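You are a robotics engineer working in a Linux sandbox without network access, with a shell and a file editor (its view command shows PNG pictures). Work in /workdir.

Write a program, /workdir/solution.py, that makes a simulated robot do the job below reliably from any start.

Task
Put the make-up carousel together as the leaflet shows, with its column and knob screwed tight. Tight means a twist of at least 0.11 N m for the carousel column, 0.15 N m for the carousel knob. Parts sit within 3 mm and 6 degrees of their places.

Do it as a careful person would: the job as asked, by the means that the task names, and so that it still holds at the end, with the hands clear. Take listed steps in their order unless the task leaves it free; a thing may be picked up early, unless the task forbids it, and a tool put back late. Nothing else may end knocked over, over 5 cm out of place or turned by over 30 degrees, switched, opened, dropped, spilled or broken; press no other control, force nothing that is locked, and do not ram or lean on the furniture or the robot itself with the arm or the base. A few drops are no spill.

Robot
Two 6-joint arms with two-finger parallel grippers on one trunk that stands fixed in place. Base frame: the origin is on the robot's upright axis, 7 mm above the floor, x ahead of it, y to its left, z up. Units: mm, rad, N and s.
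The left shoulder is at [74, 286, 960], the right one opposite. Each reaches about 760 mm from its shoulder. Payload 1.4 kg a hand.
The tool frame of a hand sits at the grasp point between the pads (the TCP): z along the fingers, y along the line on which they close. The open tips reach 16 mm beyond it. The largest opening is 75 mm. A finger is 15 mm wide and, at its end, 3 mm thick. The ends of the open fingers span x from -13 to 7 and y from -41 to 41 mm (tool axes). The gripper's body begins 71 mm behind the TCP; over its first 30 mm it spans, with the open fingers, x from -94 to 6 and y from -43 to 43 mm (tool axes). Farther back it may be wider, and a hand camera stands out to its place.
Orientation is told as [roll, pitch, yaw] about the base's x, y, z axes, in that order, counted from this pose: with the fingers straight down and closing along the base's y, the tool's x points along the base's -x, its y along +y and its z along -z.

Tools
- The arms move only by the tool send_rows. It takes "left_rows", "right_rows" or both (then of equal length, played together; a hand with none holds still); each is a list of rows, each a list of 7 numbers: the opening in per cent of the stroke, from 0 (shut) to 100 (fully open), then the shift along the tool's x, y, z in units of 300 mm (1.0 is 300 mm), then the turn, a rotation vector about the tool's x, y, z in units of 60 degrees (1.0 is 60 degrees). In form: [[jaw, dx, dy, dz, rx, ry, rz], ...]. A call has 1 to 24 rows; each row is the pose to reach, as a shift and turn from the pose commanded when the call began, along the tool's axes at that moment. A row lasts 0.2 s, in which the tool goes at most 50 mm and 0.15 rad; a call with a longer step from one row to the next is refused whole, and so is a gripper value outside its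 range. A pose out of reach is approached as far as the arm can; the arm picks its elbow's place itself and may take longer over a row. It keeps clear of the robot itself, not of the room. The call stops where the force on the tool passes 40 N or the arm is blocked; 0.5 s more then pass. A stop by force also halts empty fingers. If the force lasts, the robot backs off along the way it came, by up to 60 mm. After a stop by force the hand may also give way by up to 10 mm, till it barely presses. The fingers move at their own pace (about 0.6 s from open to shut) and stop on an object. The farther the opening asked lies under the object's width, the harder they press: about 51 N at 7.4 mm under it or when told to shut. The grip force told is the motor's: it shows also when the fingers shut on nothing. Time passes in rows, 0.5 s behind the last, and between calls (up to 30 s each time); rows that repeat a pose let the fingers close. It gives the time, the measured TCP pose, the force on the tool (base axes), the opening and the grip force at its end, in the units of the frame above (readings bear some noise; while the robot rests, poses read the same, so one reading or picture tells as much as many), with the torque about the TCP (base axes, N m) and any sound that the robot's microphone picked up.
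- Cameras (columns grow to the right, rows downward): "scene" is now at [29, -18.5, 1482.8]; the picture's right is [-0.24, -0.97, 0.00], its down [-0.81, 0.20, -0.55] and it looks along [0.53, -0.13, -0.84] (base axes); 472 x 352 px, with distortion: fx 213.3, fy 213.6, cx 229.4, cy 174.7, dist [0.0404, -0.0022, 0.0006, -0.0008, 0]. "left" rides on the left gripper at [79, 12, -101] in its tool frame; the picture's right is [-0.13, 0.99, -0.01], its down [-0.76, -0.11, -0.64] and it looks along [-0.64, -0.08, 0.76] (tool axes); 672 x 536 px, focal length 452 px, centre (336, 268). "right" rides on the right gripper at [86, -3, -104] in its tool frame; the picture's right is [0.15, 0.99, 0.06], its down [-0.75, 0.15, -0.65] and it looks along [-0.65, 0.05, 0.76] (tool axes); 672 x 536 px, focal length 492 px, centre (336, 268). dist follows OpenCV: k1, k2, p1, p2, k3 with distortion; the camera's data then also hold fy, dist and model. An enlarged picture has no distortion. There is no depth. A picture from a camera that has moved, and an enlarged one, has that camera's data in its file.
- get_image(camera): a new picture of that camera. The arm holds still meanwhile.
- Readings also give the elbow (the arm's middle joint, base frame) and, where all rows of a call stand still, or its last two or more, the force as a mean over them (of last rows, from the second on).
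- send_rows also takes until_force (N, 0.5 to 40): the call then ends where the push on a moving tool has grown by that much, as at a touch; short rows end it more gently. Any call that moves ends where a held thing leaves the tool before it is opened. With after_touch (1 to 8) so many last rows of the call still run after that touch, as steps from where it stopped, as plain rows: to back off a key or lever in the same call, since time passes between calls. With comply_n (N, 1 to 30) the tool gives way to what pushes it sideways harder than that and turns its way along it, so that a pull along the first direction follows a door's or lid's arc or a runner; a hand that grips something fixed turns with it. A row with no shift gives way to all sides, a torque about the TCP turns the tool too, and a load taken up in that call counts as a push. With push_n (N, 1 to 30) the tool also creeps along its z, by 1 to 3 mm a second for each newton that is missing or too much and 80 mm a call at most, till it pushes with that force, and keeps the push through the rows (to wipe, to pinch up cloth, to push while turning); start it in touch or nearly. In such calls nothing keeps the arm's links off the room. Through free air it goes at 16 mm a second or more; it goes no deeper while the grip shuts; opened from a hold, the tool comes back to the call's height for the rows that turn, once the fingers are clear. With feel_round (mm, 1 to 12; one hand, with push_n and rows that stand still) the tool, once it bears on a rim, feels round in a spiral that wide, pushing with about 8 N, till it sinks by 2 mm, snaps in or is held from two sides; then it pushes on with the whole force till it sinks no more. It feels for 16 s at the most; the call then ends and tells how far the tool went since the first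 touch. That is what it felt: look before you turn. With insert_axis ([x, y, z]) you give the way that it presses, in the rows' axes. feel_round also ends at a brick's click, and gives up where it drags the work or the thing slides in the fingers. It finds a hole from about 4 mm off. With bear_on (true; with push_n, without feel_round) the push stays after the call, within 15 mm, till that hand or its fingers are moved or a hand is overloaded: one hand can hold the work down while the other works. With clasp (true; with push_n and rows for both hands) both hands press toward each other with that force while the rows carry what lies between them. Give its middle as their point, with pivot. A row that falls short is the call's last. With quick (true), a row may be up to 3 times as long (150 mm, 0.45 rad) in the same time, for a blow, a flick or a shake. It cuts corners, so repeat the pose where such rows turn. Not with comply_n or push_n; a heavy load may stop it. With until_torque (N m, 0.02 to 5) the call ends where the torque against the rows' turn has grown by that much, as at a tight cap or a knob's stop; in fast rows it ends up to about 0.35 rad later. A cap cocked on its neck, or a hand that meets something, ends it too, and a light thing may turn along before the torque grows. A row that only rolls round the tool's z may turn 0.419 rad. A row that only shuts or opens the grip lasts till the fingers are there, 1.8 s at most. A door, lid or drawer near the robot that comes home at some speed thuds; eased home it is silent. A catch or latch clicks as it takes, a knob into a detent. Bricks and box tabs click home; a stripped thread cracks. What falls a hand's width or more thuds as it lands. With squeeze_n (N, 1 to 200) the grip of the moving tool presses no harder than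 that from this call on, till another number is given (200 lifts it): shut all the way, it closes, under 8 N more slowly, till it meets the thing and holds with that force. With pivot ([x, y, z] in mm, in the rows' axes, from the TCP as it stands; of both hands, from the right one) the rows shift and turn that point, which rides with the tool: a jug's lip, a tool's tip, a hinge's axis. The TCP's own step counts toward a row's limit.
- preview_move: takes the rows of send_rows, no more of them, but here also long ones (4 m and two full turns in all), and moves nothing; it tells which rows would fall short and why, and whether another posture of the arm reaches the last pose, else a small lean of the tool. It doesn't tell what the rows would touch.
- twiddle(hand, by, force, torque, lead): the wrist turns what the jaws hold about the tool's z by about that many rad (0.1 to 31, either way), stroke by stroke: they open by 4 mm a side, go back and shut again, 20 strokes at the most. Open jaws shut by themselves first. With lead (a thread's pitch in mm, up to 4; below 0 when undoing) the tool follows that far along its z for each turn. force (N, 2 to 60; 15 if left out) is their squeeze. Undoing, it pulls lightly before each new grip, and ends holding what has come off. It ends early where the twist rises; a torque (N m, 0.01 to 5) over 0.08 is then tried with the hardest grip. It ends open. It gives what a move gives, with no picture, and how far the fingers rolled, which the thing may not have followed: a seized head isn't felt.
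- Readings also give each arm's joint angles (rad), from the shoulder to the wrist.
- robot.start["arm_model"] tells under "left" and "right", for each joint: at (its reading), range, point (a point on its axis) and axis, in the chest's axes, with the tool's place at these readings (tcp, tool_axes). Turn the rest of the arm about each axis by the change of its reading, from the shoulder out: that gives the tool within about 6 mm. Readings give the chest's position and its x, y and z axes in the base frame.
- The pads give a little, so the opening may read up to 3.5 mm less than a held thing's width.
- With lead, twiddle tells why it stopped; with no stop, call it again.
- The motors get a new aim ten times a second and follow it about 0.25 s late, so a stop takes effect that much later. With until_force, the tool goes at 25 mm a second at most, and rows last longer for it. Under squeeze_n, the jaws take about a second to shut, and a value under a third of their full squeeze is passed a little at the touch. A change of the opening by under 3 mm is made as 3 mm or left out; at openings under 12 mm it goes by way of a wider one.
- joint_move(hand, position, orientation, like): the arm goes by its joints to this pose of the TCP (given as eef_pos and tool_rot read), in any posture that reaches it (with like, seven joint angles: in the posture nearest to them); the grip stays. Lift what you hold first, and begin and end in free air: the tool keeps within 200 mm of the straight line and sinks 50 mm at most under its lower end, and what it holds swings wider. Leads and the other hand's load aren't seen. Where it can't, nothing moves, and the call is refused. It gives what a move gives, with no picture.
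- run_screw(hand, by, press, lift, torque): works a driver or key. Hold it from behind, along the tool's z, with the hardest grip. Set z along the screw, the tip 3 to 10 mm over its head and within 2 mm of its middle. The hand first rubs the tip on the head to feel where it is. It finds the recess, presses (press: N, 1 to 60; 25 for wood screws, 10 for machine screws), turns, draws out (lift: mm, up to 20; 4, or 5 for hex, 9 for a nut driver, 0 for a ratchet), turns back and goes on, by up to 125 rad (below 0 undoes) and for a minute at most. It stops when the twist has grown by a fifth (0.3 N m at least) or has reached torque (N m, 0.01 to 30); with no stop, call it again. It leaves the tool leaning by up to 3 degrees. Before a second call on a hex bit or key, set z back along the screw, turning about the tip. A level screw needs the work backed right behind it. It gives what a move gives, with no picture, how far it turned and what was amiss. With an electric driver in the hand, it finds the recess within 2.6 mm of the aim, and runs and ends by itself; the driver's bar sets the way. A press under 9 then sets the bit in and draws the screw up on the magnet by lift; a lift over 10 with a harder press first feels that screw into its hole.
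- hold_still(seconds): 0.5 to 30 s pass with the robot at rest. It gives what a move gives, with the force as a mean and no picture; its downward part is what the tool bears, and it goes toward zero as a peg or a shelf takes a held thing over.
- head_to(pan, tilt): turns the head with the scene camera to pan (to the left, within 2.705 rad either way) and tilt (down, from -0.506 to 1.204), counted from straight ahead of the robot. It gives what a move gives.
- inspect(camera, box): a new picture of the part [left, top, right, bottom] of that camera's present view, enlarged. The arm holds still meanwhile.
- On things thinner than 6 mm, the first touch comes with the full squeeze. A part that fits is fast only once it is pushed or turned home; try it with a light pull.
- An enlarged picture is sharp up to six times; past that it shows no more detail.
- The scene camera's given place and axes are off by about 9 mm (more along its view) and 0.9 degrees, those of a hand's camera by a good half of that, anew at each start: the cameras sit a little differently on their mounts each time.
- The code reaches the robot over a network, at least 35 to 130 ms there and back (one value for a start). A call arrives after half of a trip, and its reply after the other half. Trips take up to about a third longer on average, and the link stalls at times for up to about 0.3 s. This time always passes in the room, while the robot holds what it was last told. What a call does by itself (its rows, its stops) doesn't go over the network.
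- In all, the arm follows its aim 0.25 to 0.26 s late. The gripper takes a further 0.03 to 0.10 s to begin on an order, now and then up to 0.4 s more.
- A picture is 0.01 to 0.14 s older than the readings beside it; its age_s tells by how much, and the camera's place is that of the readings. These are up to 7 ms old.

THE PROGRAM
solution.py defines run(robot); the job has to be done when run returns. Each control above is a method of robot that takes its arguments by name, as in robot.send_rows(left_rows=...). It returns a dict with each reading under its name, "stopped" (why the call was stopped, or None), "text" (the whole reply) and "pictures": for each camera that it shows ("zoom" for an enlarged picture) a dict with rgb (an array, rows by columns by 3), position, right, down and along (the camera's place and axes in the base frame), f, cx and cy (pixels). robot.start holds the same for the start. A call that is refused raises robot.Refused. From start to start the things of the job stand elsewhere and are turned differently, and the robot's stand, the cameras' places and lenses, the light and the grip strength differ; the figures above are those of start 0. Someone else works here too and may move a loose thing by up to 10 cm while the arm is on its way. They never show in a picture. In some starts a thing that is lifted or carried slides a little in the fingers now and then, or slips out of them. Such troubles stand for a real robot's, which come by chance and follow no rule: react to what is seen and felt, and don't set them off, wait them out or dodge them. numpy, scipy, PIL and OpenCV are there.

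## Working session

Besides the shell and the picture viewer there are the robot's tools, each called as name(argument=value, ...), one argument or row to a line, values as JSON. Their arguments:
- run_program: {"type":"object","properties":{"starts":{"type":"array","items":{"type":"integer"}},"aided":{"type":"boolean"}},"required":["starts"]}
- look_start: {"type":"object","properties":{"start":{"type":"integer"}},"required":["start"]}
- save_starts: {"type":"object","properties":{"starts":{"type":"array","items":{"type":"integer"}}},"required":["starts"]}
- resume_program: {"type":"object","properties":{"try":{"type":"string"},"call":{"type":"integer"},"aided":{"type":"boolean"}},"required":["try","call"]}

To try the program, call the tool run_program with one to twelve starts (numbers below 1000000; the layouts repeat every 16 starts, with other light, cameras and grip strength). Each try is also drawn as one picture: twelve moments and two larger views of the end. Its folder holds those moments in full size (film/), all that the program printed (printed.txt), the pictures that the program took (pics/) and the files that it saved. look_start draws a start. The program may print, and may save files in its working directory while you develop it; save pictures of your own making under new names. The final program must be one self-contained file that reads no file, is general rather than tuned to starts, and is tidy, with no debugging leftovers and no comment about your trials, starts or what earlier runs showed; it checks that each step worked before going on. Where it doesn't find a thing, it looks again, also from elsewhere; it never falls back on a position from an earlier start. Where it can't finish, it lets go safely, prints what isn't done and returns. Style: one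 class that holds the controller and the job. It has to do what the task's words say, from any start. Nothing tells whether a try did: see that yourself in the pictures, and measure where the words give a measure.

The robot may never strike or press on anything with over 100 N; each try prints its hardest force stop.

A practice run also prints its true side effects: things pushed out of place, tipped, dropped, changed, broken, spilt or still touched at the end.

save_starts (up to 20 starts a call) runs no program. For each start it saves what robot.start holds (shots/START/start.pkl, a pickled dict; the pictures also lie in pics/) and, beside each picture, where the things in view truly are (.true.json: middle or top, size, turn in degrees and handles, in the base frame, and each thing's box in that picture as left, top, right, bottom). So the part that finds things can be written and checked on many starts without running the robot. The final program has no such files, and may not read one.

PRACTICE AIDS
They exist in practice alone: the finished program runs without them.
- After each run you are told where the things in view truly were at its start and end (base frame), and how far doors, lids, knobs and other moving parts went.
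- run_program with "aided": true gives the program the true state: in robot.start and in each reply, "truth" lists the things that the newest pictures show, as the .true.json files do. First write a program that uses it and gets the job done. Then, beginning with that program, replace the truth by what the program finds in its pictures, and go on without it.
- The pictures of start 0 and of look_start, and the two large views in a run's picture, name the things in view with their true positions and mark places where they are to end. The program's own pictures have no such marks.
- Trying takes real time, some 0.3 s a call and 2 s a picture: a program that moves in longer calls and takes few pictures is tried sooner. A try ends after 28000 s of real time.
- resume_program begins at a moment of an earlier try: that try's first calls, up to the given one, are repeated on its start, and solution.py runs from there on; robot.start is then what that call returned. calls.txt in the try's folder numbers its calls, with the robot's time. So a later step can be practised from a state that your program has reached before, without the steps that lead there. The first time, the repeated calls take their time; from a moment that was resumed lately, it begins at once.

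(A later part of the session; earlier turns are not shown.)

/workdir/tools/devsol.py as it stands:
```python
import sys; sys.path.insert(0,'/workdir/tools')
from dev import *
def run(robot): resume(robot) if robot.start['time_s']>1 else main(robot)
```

```bash
cd /workdir && cp tools/devsol.py solution.py && cat src/e_handling.py
```

```text
    # ------------------------------------------------------------ getting to know the scene

    def loose(self):
        return [part for part in self.known() if not (part.arm or part.fitted or part is self.holder)]

    def survey(self):
        """Clear the view of the table, check the loose parts and search for lost ones."""
        for arm in self.arms:
            self.park(arm)
        view = self.overview = self.table_view()
        self.look(view)
        self.find_carousel(view)
        self.forget_missing(view)
        self.map_table(view)
        self.find_all(view)
        self.find_holder(view)
        self.map_table(view)

    def viewpoints(self, arm, point, distance=250):
        """The hand poses, in free air, from which its camera looks at a point."""
        yaw, tilt, roll = np.multiply(grid(range(0, 360, 15), range(-45, 20, 15), (-25, 0, 25)), DEG)
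        poses = (shift(*point) @ turn("z", yaw) @ turn("x", roll) @ TOOL_DOWN @ turn("y", -tilt)
                 @ shift(*-arm.mount[:3] @ (0, 0, distance, 1)))
        return poses[np.isfinite(self.approach_costs(arm, poses, STROKE, away=-40 * ABOVE))]

    def calibrate(self, arm):
        """Learn an arm's errors from pictures of its fingers, and of the parts in many postures."""
        points = sorted((self.middle(part) for part in self.known() if part.kind != "divider"),
                        key=lambda point: length(point[:2] - arm.base[:2, 3]))
        poses = np.vstack([self.viewpoints(arm, point, 280) for point in points[:5]])
        elbows = self.joints_at(arm, poses)[:, 2]
        poses = poses[elbows >= min(np.median(elbows), 0.9)]
        joints = self.joints_at(arm, poses) * (2, 1, 1, 1, 1.5, 0.7)
        novelty = 9 - length(joints - joints.mean(0))
        for opening in (STROKE * share for share in (0.15, 0.5, 1, 1, 1, 1)):
            chosen = novelty.argmax()
            novelty = np.minimum(novelty, length(joints - joints[chosen]))
            changed, arm.jaw = arm.jaw != opening, opening
            self.travel(arm, poses[chosen])
            view = self.hand_view(arm)
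            if changed:
                self.observe_fingers(view)
            self.look(view)
        self.park(arm)

    def reach_to(self, points):
        """How far points lie from each arm's upright axis."""
        return np.array([length(points[..., :2] - arm.base[:2, 3]) for arm in self.arms])

    def nearest_arm(self, part):
        return self.arms[self.reach_to(self.middle(part)).argmin()]

    def room_beside(self, part, points):
        """How far spots on the table lie from a part."""
        middle = self.middle(part)
        if self.where(part)[2, 2] > 0.7 and len(part.shape.tubes):
            return length(points[:, :2] - middle[:2]) - part.shape.radius * self.scale
        return self.distance(part, points + middle * UP)

    def choose_spot(self):
        """Choose where to build: on the table, near both arms, with few parts in the way."""
        x, y = grid(np.arange(370, 600, 8), np.arange(-240, 200, 8))
        spots = np.c_[x, y, 0 * x]
        radius = self.lower.shape.radius * self.scale
        reach = self.reach_to(spots)
        cost = (reach[1] + 0.6 * reach[0] + 2 * np.maximum(reach.max(0) - 560, 0)
                + 30 * np.maximum(radius - 12 - on_map(self.table_room, spots), 0)
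                + 30 * np.maximum(radius + 15 - on_map(self.free_room, spots), 0))
        for part in self.known():
            if part is not self.foot:
                overlap = np.maximum(radius + 15 - self.room_beside(part, spots), 0)
                cost += 30 * overlap if part.kind in ("holder", "divider") else 25 * (overlap > 0)
        self.spot = spots[cost.argmin()]

    def room_for(self, part, spots):
        """How much bare table would be left round a part at each of the spots."""
        room = np.min([on_map(self.table_room, spots), on_map(self.free_room, spots),
                       length((spots - self.spot)[:, :2]) - self.lower.shape.radius * self.scale - 10]
                      + [self.room_beside(other, spots) for other in self.known()
                         if other is not part], 0)
        return room - max(part.shape.radius, part.shape.height / 2) * self.scale

    def free_spots(self, part):
        """A few bare spots that a part fits on: handy for either arm, and for both."""
        x, y = grid(np.arange(320, 700, 10), np.arange(-500, 500, 10))
        spots = np.c_[x, y, 0 * x]
        room = self.room_for(part, spots)
        cost = 2 * np.maximum(50 - room, 0) + 100 * np.maximum(12 - room, 0)
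        reach = abs(self.reach_to(spots) - 400)
        return spots[[(cost + way).argmin() for way in (*reach, reach.max(0))]]

    # ------------------------------------------------------------ handling

    def resting_places(self, part):
        """Poses in which a part can be left on the table for a while."""
        rests = np.eye(4)[None]
        if part.shape.colour == "gold":
            rests = np.r_[self.rest_poses(part)[::4], rests]
        return (shift(*self.free_spots(part).T)[:, None] @ rests).reshape(-1, 4, 4)

    def grips_here(self, part):
        """The grips of the first style that gets at a part where it is, and their costs."""
        for rank, style in enumerate(STYLES[part.kind]):
            grips = self.grips(part, style)
            costs = self.grip_costs(part, self.where(part)[None], grips)[:, 0] + 8 * rank
            if np.isfinite(costs.min()):
                break
        return grips, costs

    def take(self, part, goals):
        """Get hold of a part so that it can be set at one of the goals.

        A part out of reach is dragged nearer. Where no grip serves both ends, the
        part is first set down on the table in a handier way; a divider, which
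        wouldn't stand there, is passed to the other hand.
        """
        for _ in range(7):
            if not part.arm:
                self.fetch(part, goals)
            elif np.isfinite(self.placings(part, goals)[1].min()):
                return
            elif part.kind == "divider":
                self.hand_over(part, goals)
            else:
                self.set_down(part, self.resting_places(part))
        raise RuntimeError(f"no grip brings the {part.kind} to its place")

    def fetch(self, part, goals):
        """Pick a part up for one of the goals, or else move it so that this can be done."""
        if part.doubted:
            self.examine(part)
        grips, here = self.grips_here(part)
        if np.isinf(here.min()):
            return self.tow(part)
        there = self.grip_costs(part, goals, grips).min((1, 3))
        if part.kind == "divider":
            return self.pick(part, grips, here + np.minimum(there, 9)[..., None])
        if (here.min(2) + there).min() < 6:
            return self.pick(part, grips, here + there[..., None])
        rests = self.resting_places(part)
        between = self.grip_costs(part, rests, grips).min(3)
        costs = sum((between + end[:, None]).min((0, 2)) for end in (here.min(2), there))
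        if np.isinf(costs.min()):
            return self.tow(part)
        self.pick(part, grips, here + between[:, costs.argmin(), :, None])
        return self.set_down(part, rests[[costs.argmin()]])

    def views_of(self, part, arm):
        """Views of a part: from the head, then from a hand's camera on ever new sides."""
        yield self.head_view(self.middle(part))
        poses = self.viewpoints(arm, self.middle(part))
        eyes, novelty = (poses @ arm.mount)[:, :3, 3], np.inf
        for _ in range(min(3, len(poses))):
            novelty = np.minimum(novelty, length(eyes - (self.hand(arm) @ arm.mount)[:3, 3]))
            arm.jaw = STROKE
            self.travel(arm, poses[(novelty + eyes[:, 2]).argmax()])
            yield self.hand_view(arm)
        self.park(arm)
        yield self.head_view(self.middle(part))

    def examine(self, part):
        """Look from several sides at a divider whose pose one view has left in doubt."""
        arm = self.nearest_arm(part)
        self.park(self.other(arm))
        seen = []
        for view in self.views_of(part, arm):
            self.look(view)
            seen.append(part.seen)
            if part.seen:
                self.observe_top(view, part)
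        part.marked, part.doubted = True, False
        if seen.count(True) <= seen.count(False):
            self.lose(part)
            raise RuntimeError(f"the {part.kind} isn't as it seemed")

    def plan_tow(self, part):
        """The arm, its pose and opening, and the step that drag a part nearer over bare table."""
        middle, pose = self.middle(part), self.where(part)
        steps = (spins(24)[:, None] @ shift([45, 70, 95]))[..., :3, 3].reshape(-1, 3)
        costs = self.reach_to(middle + steps).min(0) + sum(
            3 * np.maximum(10 - self.room_for(part, middle + share * steps), 0) for share in (0.5, 1))
        step = steps[costs.argmin()]
        frame = pose @ turn("z", np.arctan2(step[1], step[0]) - heading(pose))
        yaw, tilt, roll = np.multiply(grid(range(-40, 41, 10), range(30, 71, 2), range(-105, 106, 15)), DEG)
        plans = []
        for arm, (*point, opening) in itertools.product(self.arms, TOWS.get(part.kind, ())):
            x, y = middle[:2] - arm.base[:2, 3]
            hands = (shift(*apply(frame, self.scale * np.array([point]))[0])
                     @ turn("z", np.arctan2(y, x) + yaw) @ TOOL_DOWN @ turn("y", -tilt)
                     @ turn("z", roll) @ shift(z=-11.5))
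            askew = (hands[:, :3, 1] @ pose[:3, 2]) ** 2 + hands[:, 2, 1] ** 2
            costs = self.approach_costs(arm, hands, opening, (self.other(arm),)) + askew
            if np.isfinite(costs.min()):
                plans.append((costs.min(), arm, hands[costs.argmin()], opening, step))
        if not plans:
            raise RuntimeError(f"the {part.kind} is out of reach")
        return min(plans, key=lambda plan: plan[0])[1:]

    def tow(self, part):
        arm, hand, opening, step = self.plan_tow(part)
        self.park(self.other(arm))
        self.reach_for(arm, part, inverse(self.where(part)) @ hand, opening)
        self.nudge(arm, -8 * UP)
        self.set_jaw(arm, 0, 12)
        self.move(arm, shift(*step) @ self.hand(arm), 5)
        self.put(part, shift(*step) @ self.where(part), 2 * NUDGED)
        self.back_off(arm, opening)
        self.survey()
        if part.pose is None:
            raise RuntimeError(f"the {part.kind} was lost from sight")

    def pick(self, part, grips, costs):
        """Pick a part up with the cheapest arm and grip."""
        side, way, spin = np.unravel_index(costs.argmin(), costs.shape)
        arm, grip = self.arms[side], grips.poses[way, spin]
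        self.park(self.other(arm))
        part.doubted = part.kind == "divider"
        self.reach_for(arm, part, grip, self.opening_for(grips.style))
        self.close_on(arm, part, grip, grips.style)
        hand = self.hand(arm)
        for height, pace in ((8, 3), (20, 4), (RISE, 12)):
            self.move(arm, shift(z=height) @ hand, pace)
        self.check_hold(part)
        if part.kind == "divider" and part.style is not STYLES["divider"][0]:
            self.present(part)

    def reach_for(self, arm, part, grip, opening, away=RISE * ABOVE):
        """Bring the open fingers round a part, watching it on the way."""
        planned = self.where(part)
        arm.jaw = STROKE
        self.travel(arm, backed_off(planned @ grip, away))
        for share in (0.45, 0):
            self.look(self.hand_view(arm))
            self.confirm(part)
            if length((self.where(part) - planned)[:3, 3]) > 15:
                raise RuntimeError(f"the {part.kind} has moved")
            if share:
                self.set_jaw(arm, opening)
            pose = backed_off(self.where(part) @ grip, share * away)
            self.move(arm, pose, 10)
            self.settle(arm, pose, 0.8 if part.kind == "divider" else 1.5)
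        if length((pose - self.hand(arm))[:3, 3]) > 8:
            raise RuntimeError(f"the fingers don't get to the {part.kind}")

    def close_on(self, arm, part, grip, style):
        """Shut the fingers on a part, which centres it between them."""
        if style is STYLES["divider"][-1]:
            self.nudge(arm, -7 * UP)
        # Shutting slowly spares the holder a jolt, which would topple the other dividers.
        if part.kind == "divider":
            self.set_jaw(arm, 0, 2)
        self.set_jaw(arm, 0, style.squeeze)
        width = style.width * self.scale
        if not 0.85 * width - 1.6 < arm.opening < 1.1 * width + 3:
            raise RuntimeError(f"the fingers missed the {part.kind}")
        hand, pose = self.hand(arm), self.where(part)
        closing, centre = (pose @ grip)[:3, [1, 3]].T
        across = hand[:3, 1] * (hand[:3, 1] @ (hand[:3, 3] - centre))
        self.put(part, shift(*across) @ swing(closing, hand[:3, 1], centre) @ pose,
                 (0.7, 0.25, 0.7, 0.015, 0.03, 0.01), arm=arm, frame=hand, kept=(1, 0, 1, 0, 1, 0))
        part.style, part.doubted = style, False

    def still_held(self, part):
        return part.arm.opening > 0.5 * part.style.width - 0.6

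    def check_hold(self, part, carrier=None):
        """See that a part still sits in the fingers, and how; and how it stands to its carrier."""
        if not self.still_held(part):
            raise RuntimeError(f"the {part.kind} slipped out of the fingers")
        self.loosen(part, 0.1 * SLIPPED, self.hand(part.arm))
        self.look(self.hand_view(part.arm))
        seen = carrier and carrier.seen
        self.look(self.head_view(self.middle(part)), [part, carrier] if carrier else [part])
        if carrier and carrier.seen is False and not seen:
            raise RuntimeError(f"the {carrier.kind} isn't where it should be")

    def poses_in_air(self, part, *points):
        """Poses of a part, turned every way, with its middle at one of the points."""
        turns = np.tile(np.eye(4), (1500, 1, 1))
        turns[:, :3, :3] = Rotation.from_quat(self.random.normal(size=(1500, 4))).as_matrix()
        return (shift(*np.transpose(points))[:, None] @ turns
                @ shift(z=-part.shape.height / 2)).reshape(-1, 4, 4)

    def present(self, part):
        """Turn a held divider's face to the head camera, to see how it sits in the fingers."""
        arm, eye = part.arm, self.locate_camera(self.overview)[0][:3, 3]
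        point = np.array([420, 230 * arm.side, 170])
        poses = self.poses_in_air(part, point)
        hands = poses @ inverse(part.pose)
        costs = (self.pose_costs(arm, hands, arm.opening)
                 + 0.5 * length(turn_vector(inverse(self.hand(arm)) @ hands)))
        balls = self.moving_balls(arm, arm.opening)
        for k in np.flatnonzero(np.isfinite(costs)):
            hidden = hidden_by_balls(move_balls(hands[k], balls), apply(poses[k], part.shape.inside), eye)
            costs[k] += 8 * hidden.mean() - 5 * min(abs(poses[k, :3, 1] @ unit(eye - point)), 0.7)
        self.travel(arm, hands[costs.argmin()])
        self.loosen(part, SLIPPED, self.hand(arm))
        view = self.head_view(point)
        if self.observe(view, part):
            self.observe_top(view, part)

    def plan_hand_over(self, part, goals):
        """Where to hold a divider out, and the grip and style in which the other hand takes it."""
        giver, taker = part.arm, self.other(part.arm)
        holding = move_balls(inverse(part.pose), self.moving_balls(giver, self.opening_for(part.style)))

        def apart(grip, opening):
            return ball_gaps(move_balls(grip, self.moving_balls(taker, opening)), holding).min()

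        options, plans = [], []
        for style in STYLES["divider"][:-1]:
            grips = self.grips(part, style)
            there = self.grip_costs(part, goals, grips)[int(taker.side < 0)].min((0, 2))
            for way, spin in np.ndindex(grips.poses.shape[:2]):
                grip = grips.poses[way, spin]
                gap = min(apart(grip, self.opening_for(style)),
                          apart(backed_off(grip, RISE * ALONG), STROKE) - ARMS_APART)
                # A grip that doesn't serve the goals should leave the top free for the next.
                if gap > 3:
                    options.append((min(there[way], 9 + grip[2, 3] / 20) + 10 / gap, grip, style))
        poses = self.poses_in_air(part, (400, 0, 230), (400, -90, 230), (400, 90, 230))
        giving = self.approach_costs(giver, poses @ inverse(part.pose), STROKE, (taker,), RISE * ALONG)
        poses, giving = poses[np.isfinite(giving)], giving[np.isfinite(giving)]
        for cost, grip, style in sorted(options, key=lambda option: option[0])[:30]:
            costs = giving + self.approach_costs(taker, poses @ grip, STROKE, (giver, part), RISE * ALONG)
            if np.isfinite(costs.min()):
                plans.append((cost + costs.min(), poses[costs.argmin()], grip, style))
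        if not plans:
            raise RuntimeError("the divider can't be passed to the other hand")
        return min(plans, key=lambda plan: plan[0])[1:]

    def hand_over(self, part, goals):
        giver, taker, opening = part.arm, self.other(part.arm), self.opening_for(part.style)
        pose, grip, style = self.plan_hand_over(part, goals)
        self.travel(giver, pose @ inverse(part.pose))
        self.reach_for(taker, part, grip, self.opening_for(style), RISE * ALONG)
        self.close_on(taker, part, grip, style)
        self.back_off(giver, opening, RISE * ALONG)
        self.park(giver)
        self.present(part)

    def placings(self, part, goals):
        """All poses that put a held part at one of the goals, and how awkward each is."""
        goals = (goals[:, None] @ part.style.spins).reshape(-1, 4, 4)
        hands = shift(z=3) @ goals @ inverse(part.pose)
        return goals, lean_costs(hands) + self.approach_costs(
            part.arm, hands, self.opening_for(part.style), away=(RISE - 6) * ABOVE)

    def bring_over(self, part, goals, height):
        """Carry a held part to above the handiest of the goals; gives that goal."""
        goals, costs = self.placings(part, goals)
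        if np.isinf(costs.min()):
            raise RuntimeError(f"the {part.kind} can't be put in place as it is held")
        self.travel(part.arm, shift(z=height) @ goals[costs.argmin()] @ inverse(part.pose))
        return goals[costs.argmin()]

    def steer(self, part, pose, tolerance=None, pace=10):
        """Move a held part to a pose; with a tolerance, till its origin is that near."""
        self.move(part.arm, pose @ inverse(part.pose), pace)
        if tolerance:
            self.settle(part.arm, pose @ inverse(part.pose), tolerance, pose[:3, 3])

    def back_off(self, arm, opening, away=(RISE - 5) * ABOVE):
        """Stop pushing, open the fingers so far and draw them away."""
        self.relax(arm)
        self.set_jaw(arm, opening)
        self.move(arm, backed_off(self.hand(arm), away), 10)

    def let_go(self, part, pose, spreads, parent=None):
        """Take the hand from a part that is to stay at about this pose, and look at it."""
        arm = part.arm
        self.put(part, pose, spreads, parent)
        self.back_off(arm, self.opening_for(part.style))
        self.set_jaw(arm, STROKE)
        self.look(self.hand_view(arm))

    def set_down(self, part, goals):
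        """Set a held part on the table, at one of the goals."""
        goal = self.bring_over(part, goals, RISE)
        self.check_hold(part)
        self.steer(part, shift(z=8) @ goal, 3)
        self.steer(part, shift(z=-8) @ goal, pace=3)
        pose = shift(*(self.where(part) - goal)[:2, 3]) @ goal
        self.let_go(part, pose, (2, 2, 0.1, 0.003, 0.003, 0.03))

    def set_aside(self, part):
        """Move a part to a bare spot, resting as it does now."""
        pose = shift(*-self.middle(part)[:2]) @ self.where(part)
        turns = spins(8 if pose[2, 2] < 0.7 or part.shape.fold > 1 else 1)
        goals = (shift(*self.free_spots(part).T)[:, None] @ turns @ pose).reshape(-1, 4, 4)
        self.take(part, goals)
        self.set_down(part, goals)
```

```bash
cd /workdir && cat src/f_job.py
```

```text
    # ------------------------------------------------------------ fitting

    def clear_spot(self):
        for part in self.loose():
            room = self.room_beside(part, self.spot[None])[0] - self.lower.shape.radius * self.scale
            if room < 10 and part.kind not in ("foot", "divider"):
                self.set_aside(part)

    def place_foot(self):
        """Set the foot where both arms can work on it."""
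        self.next_part("foot")
        self.choose_spot()
        self.clear_spot()
        goals = shift(*self.spot)[None]
        self.take(self.foot, goals)
        self.set_down(self.foot, goals)
        self.confirm(self.foot)
        self.put(self.foot, shift(*self.foot.pose[:3, 3]), np.zeros(6), kept=(1, 1, 1, 1, 1, 0))
        self.foot.fitted = True

    def risk(self, part):
        """How likely it is that taking a part upsets others: through the holder, or at once."""
        if part.kind != "divider":
            return 0
        foot = apply(self.where(part), self.scale * segment_edge((-35, 0, 9), (35, 0, 9))[:, :3])
        play = 0 if self.holder.pose is None else self.distance(self.holder, foot).min()
        return min(self.grips_here(part)[1].min(), 40) - np.clip(play, -2, 6) + 10 * part.doubted

    def next_part(self, kind):
        """A part of a kind that is still to be fitted; it is searched for if need be."""
        for search in (self.survey, lambda: self.search(kind), None):
            parts = [part for part in self.known() if part.kind == kind and not part.fitted]
            if parts:
                begun = [part for part in parts if part.arm or part.parent]
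                return begun[0] if begun else min(
                    parts, key=lambda part: self.risk(part) + self.mishaps ** 3 * self.random.random())
            if search:
                search()
        raise RuntimeError(f"a {kind} is nowhere to be seen")

    def free_seats(self, kind):
        seats = self.scaled(PLACES[kind].seats)
        for part in self.of_kind(kind):
            if part.fitted:
                seats = seats[length((seats - part.seat)[:, :3, 3]) > 10]
        return seats

    def carrier_for(self, part):
        return self.of_kind(PLACES[part.kind].on)[0]

    def seat_of(self, part):
        """Where a part is to sit, in the world."""
        return self.where(self.carrier_for(part)) @ part.seat

    def offset(self, part):
        """A part's pose, counted from its seat."""
        return inverse(self.seat_of(part)) @ self.where(part)

    def lower_to(self, part, height, lean=None):
        """Lower a held part gently to a height over its seat; False if it sticks before.

        With a lean, it is kept in line with a spot that far from the seat's middle.
        """
        def offset():
            return (self.where(part) - self.seat_of(part))[:3, 3]

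        aim = offset()[2]
        while offset()[2] > height:
            if aim < offset()[2] - 9:
                return False
            step = np.clip(offset()[2] - height, 2.5, 2.5 if lean is not None else 8)
            aside = (0, 0) if lean is None else np.clip(0.6 * (lean - offset())[:2], -1.2, 1.2)
            self.nudge(part.arm, np.r_[aside, -step])
            aim -= step
        return True

    def insert(self, part):
        """Lower a held part from above into its seat; where it sticks, lift it and give False."""
        arm, place = part.arm, PLACES[part.kind]
        mouth, plate = place.mouth * self.scale, part.kind == "divider"
        # A divider comes down clear of the hub, then finds its slot by leaning on it.
        outward = unit(self.where(self.carrier_for(part))[:3, :2] @ part.seat[:2, 3]) * plate
        for spare, tolerance in ((13, 1.5), (5, 0.8)):
            self.check_hold(part, self.carrier_for(part))
            self.steer(part, shift(*2 * outward + (mouth + spare) * UP) @ self.seat_of(part), tolerance)
        if plate:
            self.nudge(arm, -2.5 * outward)
        self.lower_to(part, mouth + 0.5, -outward)
        for height, radii in ((mouth - 6, (3, 6)), (place.thread + 2.5, (3,))):
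            # Circling would only spin the tier under a divider.
            for radius in () if plate else radii:
                if not self.lower_to(part, height):
                    self.wiggle(arm, radius)
            if not self.lower_to(part, height):
                break
        self.loosen(self.foot, 0.5 * NUDGED)
        if self.offset(part)[2, 3] < place.thread + 4:
            return True
        self.steer(part, shift(z=mouth + 15 - self.offset(part)[2, 3]) @ self.where(part), pace=5)
        self.loosen(part, 0.5 * SLIPPED, self.hand(arm))
        return False

    def lay_on(self, kind):
        """Bring the next part of a kind to its seat, or to the start of its thread."""
        part, place = self.next_part(kind), PLACES[kind]
        carrier, seats = self.carrier_for(part), self.free_seats(kind)
        for _ in range(3):
            self.take(part, self.where(carrier) @ seats)
            arm, frame = part.arm, self.where(carrier)
            part.seat = inverse(frame) @ self.bring_over(part, frame @ seats, place.mouth * self.scale + 28)
            if self.insert(part) or self.insert(part):
                break
            if kind == "divider":
                self.present(part)
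        else:
            raise RuntimeError(f"the {kind} doesn't go into its seat")
        self.let_go(part, shift(z=place.thread) @ self.seat_of(part), (1, 1, 3, 0.04, 0.04, 0.04), carrier)
        self.check_seat(part, arm, place.thread)

    def confirm(self, part):
        """Make sure that a part was seen where it is thought to be."""
        if not part.seen:
            self.look(self.head_view(self.middle(part)), [part])
        if part.seen is False:
            raise RuntimeError(f"the {part.kind} isn't where it should be")

    def sits(self, part, thread):
        """Whether a part is in its seat, or on the start of its thread above it."""
        offset = shift(z=-thread) @ self.offset(part)
        angles = turn_vector(offset @ turn("z", -heading(offset) * (part.shape.fold == 1)))
        # A part that is down on a pin is in place, though it hides what it has pushed along.
        weights = (1, 1, 1) if part.kind in COUNTS else (0.2, 0.2, 1)
        return length(offset[:3, 3] * weights) < 2.5 + thread / 3 and length(angles) < 5 * DEG

    def check_seat(self, part, arm, thread=0):
        """Look till a part is seen to sit right, and take it as fitted from then on."""
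        views = self.views_of(part, arm)
        while not (part.seen and self.sits(part, thread)):
            view = next(views, None)
            if view is None:
                raise RuntimeError(f"the {part.kind} doesn't sit right")
            self.loosen(self.foot, 0.5 * NUDGED)
            self.loosen(part, (1, 1, 2, 0.03, 0.03, 0.03))
            self.look(view)
        spin = turn("z", heading(self.offset(part)) * (part.shape.fold > 2))
        if part is self.lower:
            self.foot.pose = shift(*(self.where(part) - self.seat_of(part))[:2, 3]) @ self.foot.pose
        self.put(part, shift(z=thread) @ self.seat_of(part) @ spin,
                 (0.3, 0.3, 0.4 + thread / 3, 0.005, 0.005, 0.01), part.parent,
                 kept=(0, 0, 0, 0, 0, part.shape.fold > 2))
        part.fitted = True

    # ------------------------------------------------------------ screwing

    def screwing_grips(self, arm, part, ignored=()):
        """Rings of grips on a part's top, in clockwise order; and which the arm has room for."""
        style = part.style
        hands = style.hands[style.hands[:, 2, 2] < -0.6]
        grips = spins(48)[::-1] @ self.scaled(style.contacts[-1]) @ hands[:, None]
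        poses = shift(z=[[[0]], [[-8]]]) @ self.where(part) @ grips
        free = np.isfinite(self.pose_costs(arm, poses, self.opening_for(style), (part, *ignored)))
        return grips, (free & (joint_room(self.joints_at(arm, poses)) > 1.5 * JOINT_SPARE)).all(0)

    def tier_grips(self, tier):
        """Grips on a fitted tier: on the upper one's rim, or on the lower one's dividers from outside."""
        if tier is self.upper:
            return self.grips(tier, tier.style).poses.reshape(-1, 4, 4)
        spin, depth, tilt = grid((0, np.pi), (10, 22), np.r_[-55:-30:5, 45:80:5] * DEG)
        return (self.scaled(SLOTS[:, None] @ shift(depth, 0, 38)) @ turn("z", spin) @ TOOL_DOWN
                @ turn("y", -tilt) @ shift(1.5, 0, -10)).reshape(-1, 4, 4)

    def plan_brace(self, arm, part):
        """The grip on the lower tier in which the other hand leaves an arm most room for screwing."""
        helper, braces = self.other(arm), self.tier_grips(self.lower)
        grips, good = self.screwing_grips(arm, part, (helper,))
        swept = self.balls_at(arm, self.where(part) @ grips[good], STROKE)
        poses = self.where(self.lower) @ braces
        costs = self.approach_costs(helper, poses, PINCH, (arm,), RISE * BEHIND)
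        for k in np.flatnonzero(np.isfinite(costs)):
            free = good.copy()
            free[good] = ball_gaps(swept, self.balls_at(helper, poses[k], 3)).min(-1) > ARMS_APART + 5
            costs[k] += 40 / (len(best_stroke(grips, free)) + 1)
        if np.isinf(costs.min()):
            raise RuntimeError("there is no room to hold the carousel")
        return braces[costs.argmin()]

    def sweep(self, arm, poses, **options):
        """Take the hand through poses, pressing down a little and losing its sideways lag."""
        lag = (arm.aim - arm.read)[:3, 3]
        self.play(arm, [shift(*lag[:2] * fade, -4) @ self.reading_for(arm, pose)
                        for pose, fade in zip(poses, np.linspace(1, 0, len(poses)))], **options)

    def run_down(self, arm, part):
        """Turn a part stroke by stroke; True once it withstands the twist.

        A stroke starts with a firm grip, which tightens a part that is down. It goes
        on with a light one, which slips where the part meets its seat.
        """
        grips = best_stroke(*self.screwing_grips(arm, part))
        if len(grips) < 7:
            raise RuntimeError(f"there is no room to turn the {part.kind}")
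        opening = self.opening_for(part.style)
        self.reach_for(arm, part, grips[0], opening, 45 * ABOVE)
        for turns in np.arange(0, MOST_TURNS, (len(grips) - 1) / 48):
            height = max(PLACES[part.kind].thread - PITCH * turns, 0)
            poses = shift(z=height - self.offset(part)[2, 3]) @ self.where(part) @ grips
            self.settle(arm, poses[0], 1.5)
            self.set_jaw(arm, 0)
            if arm.opening < 0.7 * part.style.width:
                raise RuntimeError(f"the fingers missed the {part.kind}")
            for step in range(1, 6):
                self.sweep(arm, poses[[step, step]])
                twist = self.reply[arm.name + "_wrist_torque"][2]
                if twist < SNUG and step > 1:
                    break
                if twist > TIGHT or step == 5:
                    return True
            self.sweep(arm, poses[step:], squeeze_n=10)
            self.relax(arm)
            self.set_jaw(arm, opening)
            reached = length(turn_vector(inverse(poses) @ self.hand(arm))).argmin()
            self.sweep(arm, poses[reached::-1])
        return False

    def misalignment(self, tier):
        """Look how far a tier is turned from its heading, give or take sixths of a turn."""
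        view = self.head_view(self.middle(tier))
        self.observe_turn(view, tier)
        self.look(view)
        if tier is self.lower:
            return wrap(heading(self.where(tier)) - SIDEWAYS, 60 * DEG)
        angle = heading(self.offset(tier))
        tier.seat = tier.seat @ turn("z", angle - wrap(angle, 60 * DEG))
        return wrap(angle, 60 * DEG)

    def align(self, tier, arms, tolerance):
        """Swing a tier round its axis to its heading, with one of the arms."""
        grips = self.tier_grips(tier)
        for _ in range(3):
            for arm in arms:
                self.park(arm)
            turns = turn("z", -self.misalignment(tier) * np.arange(3) / 2)
            if abs(heading(turns[-1])) < tolerance:
                return
            hands = self.where(tier) @ turns[::2, None] @ grips
            costs = np.sum([lean_costs(hands) + self.approach_costs(arm, hands, PINCH, (), RISE * BEHIND)
                            for arm in arms], 1)
            if np.isinf(costs.min()):
                return
            side, way = np.unravel_index(costs.argmin(), costs.shape)
            arm, grip = arms[side], grips[way]
            self.reach_for(arm, tier, grip, PINCH, RISE * BEHIND)
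            self.set_jaw(arm, 0, 10)
            for pose in self.where(tier) @ turns[1:]:
                self.move(arm, pose @ grip, 4)
            self.settle(arm, pose @ grip, 1.5)
            self.put(tier, pose, (0.3, 0.3, 0.3, 0.005, 0.005, 0.05), tier.parent)
            self.loosen(self.foot, 0.5 * NUDGED)
            self.back_off(arm, PINCH, RISE * BEHIND)
        self.park(arm)

    def screw(self, kind):
        """Screw a part tight, while the other hand keeps the carousel from turning along."""
        part = self.of_kind(kind)[0]
        arm = self.nearest_arm(part)
        arm, helper = (arm, self.other(arm)) if self.mishaps % 4 < 2 else (self.other(arm), arm)
        self.align(self.lower, self.arms, 7 * DEG)
        self.reach_for(helper, self.lower, self.plan_brace(arm, part), PINCH, RISE * BEHIND)
        self.set_jaw(helper, 0, 45)
        if part is self.knob:
            self.align(self.upper, [arm], 3.5 * DEG)
        tight = self.run_down(arm, part)
        self.loosen(self.foot, 0.5 * NUDGED)
        self.back_off(arm, self.opening_for(part.style))
        self.back_off(helper, PINCH, RISE * BEHIND)
        self.park(helper)
        if not tight:
            raise RuntimeError(f"the {kind} doesn't get tight")
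        self.put(part, self.seat_of(part), (0.5, 0.5, 3, 0.02, 0.02, 0), part.parent)
        self.set_jaw(arm, STROKE)
        self.look(self.hand_view(arm))
        self.check_seat(part, arm)
        part.tight = True
        self.survey()

    # ------------------------------------------------------------ the whole job

    def search(self, kind):
        """Look over the table with the hands' cameras till a loose part of a kind shows."""
        for arm, x, y in itertools.product(self.arms[::-1], (420, 600), (90, 320)):
            poses = self.viewpoints(arm, np.array([x, y * arm.side, 0]), 380)
            if len(poses) and not any(part.kind == kind for part in self.loose()):
                self.park(self.other(arm))
                arm.jaw = STROKE
                self.travel(arm, poses[(poses @ arm.mount)[:, 2, 2].argmin()])
                view = self.hand_view(arm)
                self.look(view)
                self.find_all(view)

    def prepare(self):
        """Find the parts, and learn the errors of the arms and cameras on them."""
        self.note(self.robot.head_to(pan=0, tilt=0.97))
        self.survey()
        if len(self.known()) < 5:
            raise RuntimeError("the parts are not to be seen")
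        for arm in self.arms:
            self.calibrate(arm)
        self.survey()
        self.prepared = True

    def withdraw(self, arm):
        """Open the fingers a little and draw them away from things, the way that has most room."""
        opening = min(arm.opening + 14, STROKE)
        aways = 50 * np.array([ABOVE, BEHIND, (ABOVE + BEHIND) / 2])
        poses = np.array([[backed_off(self.hand(arm), share * away) for share in (0.3, 0.6, 1)]
                          for away in aways])
        gaps = self.gaps(arm, move_balls(poses, self.moving_balls(arm, opening))).min(2)
        self.back_off(arm, opening, aways[np.minimum(gaps, 10).sum(1).argmax()])

    def recover(self):
        """After a mishap: get the hands clear and see anew where everything is."""
        for arm in sorted(self.arms, key=lambda arm: -arm.read[2, 3]):
            part = self.held(arm)
            if part and not self.still_held(part):
                self.lose(part)
            if self.held(arm):
                self.move(arm, shift(z=40) @ self.hand(arm))
                if part.kind == "divider":
                    return
                self.set_down(part, self.resting_places(part))
            elif self.gaps(arm, self.robot_balls(arm)).min() < 20:
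                self.withdraw(arm)
        self.survey()

    def check_work(self):
        """Make sure that the fitted parts still sit right, and get the hands clear."""
        self.survey()
        for part in [part for part in self.known() if part.parent and part.seen is False]:
            part.fitted = False
            self.check_seat(part, self.nearest_arm(part))
        for arm in self.arms:
            self.park(arm)

    def give_up(self):
        """Leave what the hands hold on the table, and get them clear."""
        self.recover()
        for arm in self.arms:
            if self.held(arm):
                self.set_down(self.held(arm), self.resting_places(self.held(arm)))
            self.park(arm)

    def persist(self, step, *arguments):
        """Carry a step out, starting over after mishaps; False if it doesn't succeed."""
        for self.mishaps in range(ATTEMPTS):
            try:
                if self.mishaps:
                    self.recover()
                step(*arguments)
                return True
            except (RuntimeError, self.robot.Refused) as trouble:
                print(f"Trouble: {trouble}.")
        return False

    def steps_left(self):
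        """What is still to be done, in the leaflet's order."""
        steps = [] if self.prepared else [("finding the parts", self.prepare)]
        if not self.foot.fitted:
            steps.append(("placing the foot", self.place_foot))
        for kind, place in PLACES.items():
            for part in self.of_kind(kind):
                if not part.fitted:
                    steps.append((f"fitting the {kind}", self.lay_on, kind))
                if place.thread and not part.tight:
                    steps.append((f"tightening the {kind}", self.screw, kind))
        return steps

    def run(self):
        for _ in range(MOST_STEPS):
            if not self.steps_left():
                self.persist(self.check_work)
            if not (self.steps_left() and self.persist(*self.steps_left()[0][1:])):
                break
        left = ", ".join(step[0] for step in self.steps_left())
        if left:
            self.persist(self.give_up)
        print(f"Not done: {left}." if left else "The carousel is built.")


def run(robot):
    CarouselJob(robot).run()
```

```bash
cd /workdir && cat src/d_motion.py
```

```text
    # ------------------------------------------------------------ planning

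    def other(self, arm):
        return self.arms[arm is self.arms[0]]

    def held(self, arm):
        return next((part for part in self.known() if part.arm is arm), None)

    def scaled(self, poses):
        """Poses within a part of scale 1, for the parts' true size."""
        out = poses.copy()
        out[..., :3, 3] *= self.scale
        return out

    def joints_at(self, arm, poses):
        """Roughly what the joints would read with the hand at poses in the world."""
        base, twist = self.floor()[0] @ arm.base, self.state[arm.base_slot]
        plain = joints_for(base, poses)
        change = joints_for(base @ motion(twist), poses) - plain
        change *= ELBOW_SLACK / np.maximum(abs(change[..., 2:3]), ELBOW_SLACK)
        errors = self.state[arm.error_slot][:JOINT_ERRORS.size].reshape(6, -1) * JOINT_ERRORS
        return plain + change - errors[:, 0] + (twist[5], 0, 0, 0, 0, 0)

    def reading_for(self, arm, pose):
        """The tool pose that the motors would tell with the hand at a pose in the world."""
        read = joint_frames(arm.base, self.joints_at(arm, pose).clip(JOINT_LOW, JOINT_HIGH))[-1]
        for _ in range(6):
            joints = joints_for(arm.base, read).clip(JOINT_LOW, JOINT_HIGH)
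            twists = error_twists(joint_frames(arm.base, joints), joints, arm.directions)
            there = Record(**{**vars(arm), "read": read, "joints": joints, "twists": twists})
            read = read @ inverse(self.hand(there)) @ pose
        return read

    def gaps(self, arm, balls, ignored=()):
        """How far each of an arm's balls is from all else, up to some centimetres."""
        points, radii = balls[..., :3].reshape(-1, 3), balls[..., 3].ravel()
        foreign = np.hypot(on_map(self.free_room, points),
                           np.maximum(points[:, 2] - FOREIGN_HEIGHT, 0))
        distance = np.min([points[:, 2], foreign, length(points[:, :2]) - TRUNK_RADIUS], 0)
        for part in self.known():
            if part.arm is not arm and part not in ignored:
                reach = np.hypot(part.shape.radius, part.shape.height / 2) + 45
                near = length(points - self.middle(part)) < reach + radii
                distance[near] = np.minimum(distance[near], self.distance(part, points[near]))
        if self.other(arm) not in ignored:
            others = self.robot_balls(self.other(arm))
            others = np.r_[others[:56:7], others[others[:, 3] > 8]]
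            low, high = others[:, :3].min(0) - 130, others[:, :3].max(0) + 130
            near = ((points > low) & (points < high)).all(1)
            apart = (cdist(points[near], others[:, :3]) - others[:, 3]).min(1) - ARMS_APART
            distance[near] = np.minimum(distance[near], apart)
        return (distance - radii).reshape(balls.shape[:-1])

    def moving_balls(self, arm, opening):
        """Balls round a hand, with more to spare away from its tips, in tool axes."""
        balls = hand_balls(opening, arm.mount[:3, 3])
        balls[:, 3] += np.clip(-balls[:, 2] / 20, 0, 3)
        return balls

    def balls_at(self, arm, poses, opening):
        """Balls round an arm and its hand, for hand poses in the world."""
        links = arm_balls(joint_frames(self.floor()[0] @ arm.base, self.joints_at(arm, poses)))
        return np.concatenate([move_balls(poses, self.moving_balls(arm, opening)), links], -2)

    def pose_costs(self, arm, poses, opening, ignored=()):
        """How awkward each hand pose is; infinite if it is impossible."""
        shape, poses = poses.shape[:-2], poses.reshape(-1, 4, 4)
        balls = self.moving_balls(arm, opening)
        costs, room = np.full(len(poses), np.inf), joint_room(self.joints_at(arm, poses))
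        above_table = (poses[:, 2, :3] @ balls[:, :3].T + poses[:, 2, 3:] > balls[:, 3]).all(1)
        good = np.flatnonzero((room > JOINT_SPARE) & above_table)
        for some in (good[first:first + 1000] for first in range(0, len(good), 1000)):
            body = self.balls_at(arm, poses[some], opening)
            gaps = self.gaps(arm, body, ignored)
            cost = (3 * np.maximum(0.3 - room[some], 0)
                    + 0.02 * length(np.maximum(np.minimum(2 * body[..., 3], 10) - gaps, 0)))
            costs[some] = np.where(gaps.min(1) > 0, cost, np.inf)
        # Each mishap makes it likelier that things are done another way.
        return costs.reshape(shape) + 0.2 * self.mishaps * self.random.random(shape)

    def approach_costs(self, arm, poses, opening, ignored=(), away=RISE * ABOVE):
        """The costs of hand poses with the way to them, at whose start the fingers are wide open."""
        costs = self.pose_costs(arm, poses, opening, ignored)
        for share, width in ((1, STROKE), (0.5, opening), (0.2, opening)):
            good = np.isfinite(costs)
            costs[good] = np.maximum(costs[good], self.pose_costs(
                arm, backed_off(poses[good], share * away), width, ignored))
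        return costs

    def grips(self, part, style):
        """The hand's poses on a part, in the part's frame, by way and spin; and the ways' costs."""
        ways = self.scaled(style.contacts) @ style.hands
        balls = move_balls(ways, self.moving_balls(self.arms[0], self.opening_for(style)))
        gaps = self.scale * distance_to(part.shape, balls[..., :3].reshape(-1, 3) / self.scale)
        clear = (gaps.reshape(balls.shape[:-1]) > balls[..., 3]).all(-1)
        return Record(style=style, poses=style.spins @ ways[clear][:, None],
                      costs=(style.costs * clear)[clear])

    def opening_for(self, style):
        return min(style.opening * self.scale, STROKE)

    def grip_costs(self, part, poses, grips):
        """The costs of grips on a part at some poses, by arm, pose, way and spin."""
        hands = poses[:, None, None] @ grips.poses
        return grips.costs[:, None] + lean_costs(hands) + [
            self.approach_costs(arm, hands, self.opening_for(grips.style), (part, self.other(arm)))
            for arm in self.arms]

    def clear_way(self, arm, pose):
        """Joint angles along a way to a hand pose that keeps arm and load clear; and how clear."""
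        balls, load = self.moving_balls(arm, max(arm.opening, arm.jaw)), self.held(arm)
        if load:
            skin = np.r_[thinned(np.vstack(load.shape.pieces), 90), load.shape.inside[:20]]
            balls = np.r_[balls, np.c_[apply(load.pose, skin * self.scale), np.full(len(skin), 2)]]
        base = self.floor()[0] @ arm.base
        ends = np.array([arm.joints, joints_for(arm.base, self.reading_for(arm, pose))])
        errors = joints_for(base, np.array([self.hand(arm), pose])) - ends
        share = np.linspace(0, 1, 33)
        eased = share ** 2 * (3 - 2 * share)
        blend = np.c_[1 - eased, eased]
        bumps = np.c_[4 * share * (1 - share), 12 * share * (1 - share) ** 4, 12 * share ** 4 * (1 - share)]
        best = None
        for effort in range(300):
            detour = (np.outer((0.1 * effort, 0, 0), LIFTING) if effort < 8 else best.detour
                      + self.random.normal(0, 0.2, (3, 6)) * (self.random.random((3, 6)) < 0.25))
            way = (blend @ ends + bumps @ detour).clip(JOINT_LOW, JOINT_HIGH)
            frames = joint_frames(base, way + blend @ errors)
            gaps = self.gaps(arm, np.concatenate(
                [move_balls(frames[-1], balls), arm_balls(frames)], 1)).min(1)
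            wanted = np.minimum(gaps[0] + 80 * share, max(gaps[-1], -8) + 80 * (1 - share))
            lack = np.maximum(np.minimum(wanted, 25) - gaps, 0)
            cost = length(lack) + 5 * np.linalg.norm(detour)
            if not best or cost < best.cost:
                best = Record(cost=cost, detour=detour, way=way, gaps=gaps, lack=lack.max(),
                              clear=(gaps > np.minimum(wanted, 8) - 4).all())
            if best.lack < 2 + effort / 30 and best.clear:
                break
        if not best.clear:
            raise RuntimeError(f"the {arm.name} arm has no clear way")
        return best.way, best.gaps

    # ------------------------------------------------------------ moving

    def play(self, arm, poses, **options):
        """Send the tool through poses, given as its motors would read them."""
        way = [arm.aim]
        for pose in (within_reach(arm.base, pose) for pose in poses):
            step = inverse(way[-1]) @ pose
            rows = max(length(step[:3, 3]) / 48, length(turn_vector(step)) / 0.145)
            way += list(straight(way[-1], pose, int(rows) + 1))
        for first in range(1, len(way), 24):
            some = np.array(way[first:first + 24])
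            steps = inverse(arm.aim) @ some
            rows = np.c_[np.full(len(some), min(100 * arm.jaw / STROKE, 100)),
                         steps[:, :3, 3] / 300, turn_vector(steps) / (60 * DEG)]
            self.note(self.robot.send_rows(**{arm.name + "_rows": rows.tolist()}, **options))
            arm.aim = arm.read if self.reply["stopped"] else some[-1]
            # Fingers that slide round a fitted part are told as having lost it.
            if "held thing" in str(self.reply["stopped"]) and not self.held(arm):
                return
            if self.reply["stopped"]:
                raise RuntimeError(f"the {arm.name} arm was stopped: {self.reply['stopped']}")
            if "out of reach" in self.reply["text"] or length((arm.aim - arm.read)[:3, 3]) > 90:
                self.stay(arm)
                raise RuntimeError(f"the {arm.name} arm fell short")

    def stay(self, arm):
        """Make the pose that an arm has got to its aim."""
        arm.aim = arm.read
        position, orientation, like = (self.reply[f"{arm.name}_{reading}"]
                                       for reading in ("eef_pos", "tool_rot", "joint angles"))
        with contextlib.suppress(self.robot.Refused):
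            self.note(self.robot.joint_move(hand=arm.name, position=position,
                                            orientation=orientation, like=like))

    def relax(self, arm):
        self.play(arm, straight(arm.aim, arm.read, 2))

    def set_jaw(self, arm, opening, squeeze=200):
        arm.jaw = opening
        self.play(arm, [arm.aim], squeeze_n=squeeze)

    def travel(self, arm, pose):
        """Take the hand to a pose by a clear way, slowly at its ends and close to things."""
        way, gaps = self.clear_way(arm, pose)
        if self.held(arm):
            way += joints_for(arm.base, arm.aim) - arm.joints
        poses = joint_frames(arm.base, way)[-1]
        steps = inverse(poses[:-1]) @ poses[1:]
        sizes = np.maximum(length(steps[:, :3, 3]) / 44, length(turn_vector(steps)) / 0.135)
        rows = np.r_[0, np.cumsum(sizes / np.clip(np.minimum(gaps[:-1], gaps[1:]) / 50, 0.3, 1))]
        count = np.arange(1, int(rows[-1]) + 4)
        done = np.cumsum(np.minimum(count, count[::-1]).clip(None, 3))
        joints = np.transpose([np.interp(done / done[-1] * rows[-1], rows, each) for each in way.T])
        self.play(arm, joint_frames(arm.base, joints)[-1])

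    def move(self, arm, pose, pace=15):
        """Go straight to a pose, by pace mm a row, allowing for the lag that the arm has now."""
        goal = self.reading_for(arm, pose) @ inverse(arm.read) @ arm.aim
        self.play(arm, straight(arm.aim, goal, int(length((goal - arm.aim)[:3, 3]) / pace) + 1))

    def nudge(self, arm, *steps):
        """Shift the hand's aim slowly by one step after the other."""
        way = [arm.aim]
        for step in steps:
            way += list(straight(way[-1], shift(*step) @ way[-1], int(length(step) / 2.5) + 1))
        self.play(arm, way[1:])

    def wiggle(self, arm, radius):
        """Circle the hand's aim outward to a radius and back to where it was."""
        share = np.arange(1, 25) / 24
        radii, angles = radius * np.sin(np.pi * share), 6 * np.pi * share
        self.play(arm, shift(radii * np.cos(angles), radii * np.sin(angles)) @ arm.aim)

    def settle(self, arm, pose, tolerance=1.0, point=None):
        """Nudge the hand till a point that goes with it (the TCP if none) is in place, or it sticks."""
        local = np.r_[0, 0, 0, 1] if point is None else inverse(pose) @ np.r_[point, 1]
        lag = arm.aim - arm.read
        for _ in range(10):
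            hand = self.hand(arm)
            miss = (pose - hand)[:3] @ local
            if length((arm.aim - arm.read - lag)[:3, 3]) > 10:
                break
            if length(turn_vector(inverse(pose) @ hand)) > 0.016:
                self.move(arm, pose, 3)
            elif length(miss * (1, 1, 0.4)) > tolerance:
                self.play(arm, [shift(*miss * np.clip(length(miss) / 5, 0.55, 0.9)) @ arm.aim])
            else:
                break

    def park(self, arm):
        pose = (self.floor()[0] @ shift(170, 560 * arm.side, 1000)
                @ turn("z", 65 * DEG * arm.side) @ TOOL_DOWN)
        if length((pose - self.hand(arm))[:3, 3]) > 40:
            self.travel(arm, pose)
```

```bash
cd /workdir && grep -n -A60 '^STYLES' src/a_geometry.py | cut -c1-150 | head -90; grep -n -B1 -A22 '^class Style\|^def style\|^def grip_style' src/a_geometry.py | head -60
```

```text
514:STYLES = {
515-    "foot": [make_style(shift(z=30), 16, 40, 30)],
516-    "ring": [make_style(shift(z=7), 48, 66, 12, pad=(1.5, 12.5), steepest=(-10, 50))],
517-    "lower tier": [make_style(shift(z=18) @ turn("z", 90 * DEG), 54, 70, 30, fold=6)],
518-    "divider": [make_style(shift([0, -20, 20], 0, 35), 3, 15, 20, fold=2, costs=(0, 0.6, 0.6)),
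519-                make_style(shift([0, -26, 26], 0, 43), 3, 9, 20, fold=2, costs=(0, 0.6, 0.6)),
520-                make_style([shift(z=25) @ turn("y", angle * DEG) @ shift([-15, 0, 15], 0, half - 9)
521-                           for angle, half in ((90, 35), (180, 25))], 3, 15, 20, fold=2),
522-                make_style(shift([0, -12, 12], 0, 25)[:, None] @ turn("x", 90 * DEG) @ spins(2), 50, 62,
523-                          15, pad=(4.9, 15.5), fold=2, steepest=(0, 50), costs=(0, 0, 1, 1, 1, 1))],
524-    "column": [make_style(shift(z=[24, 45, 64, 81]), 27, 46, 25, pad=(0, 9), steepest=(-130, 140),
525-                         costs=(0.1, 0, 0, 0.3))],
526-    "upper tier": [make_style(spins(24)[4:9, None] @ shift(0, 72.5, 14) @ spins(2), 3, 18, 40,
527-                             pad=(0, 10), fold=3)],
528-    "knob": [make_style(shift(z=30), 27, 46, 25, pad=(0, 9), steepest=(-130, 140))],
529-    "cup": [make_style(shift(z=45), 40, 58, 8, steepest=(-130, 140))],
530-}
531-# Where the fingertips can drag a part along its x axis, and how far they open to get there.
532-TOWS = {
533-    "ring": [(0, 0, 13, 0)],
534-    "lower tier": [(60, 0, 14, 0)],
535-    "upper tier": [(x, y, 12, 0) for x in (36, 48) for y in (-16, 0, 16)],
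536-    "column": [(0, 0, 12, 62), (0, 0, 6, 42), (0, 0, 98, 18)],
537-    "knob": [(0, 0, 23, 62), (0, 0, 32, 36), (0, 0, 5, 33), (0, 0, 13, 25)],
538-}
```

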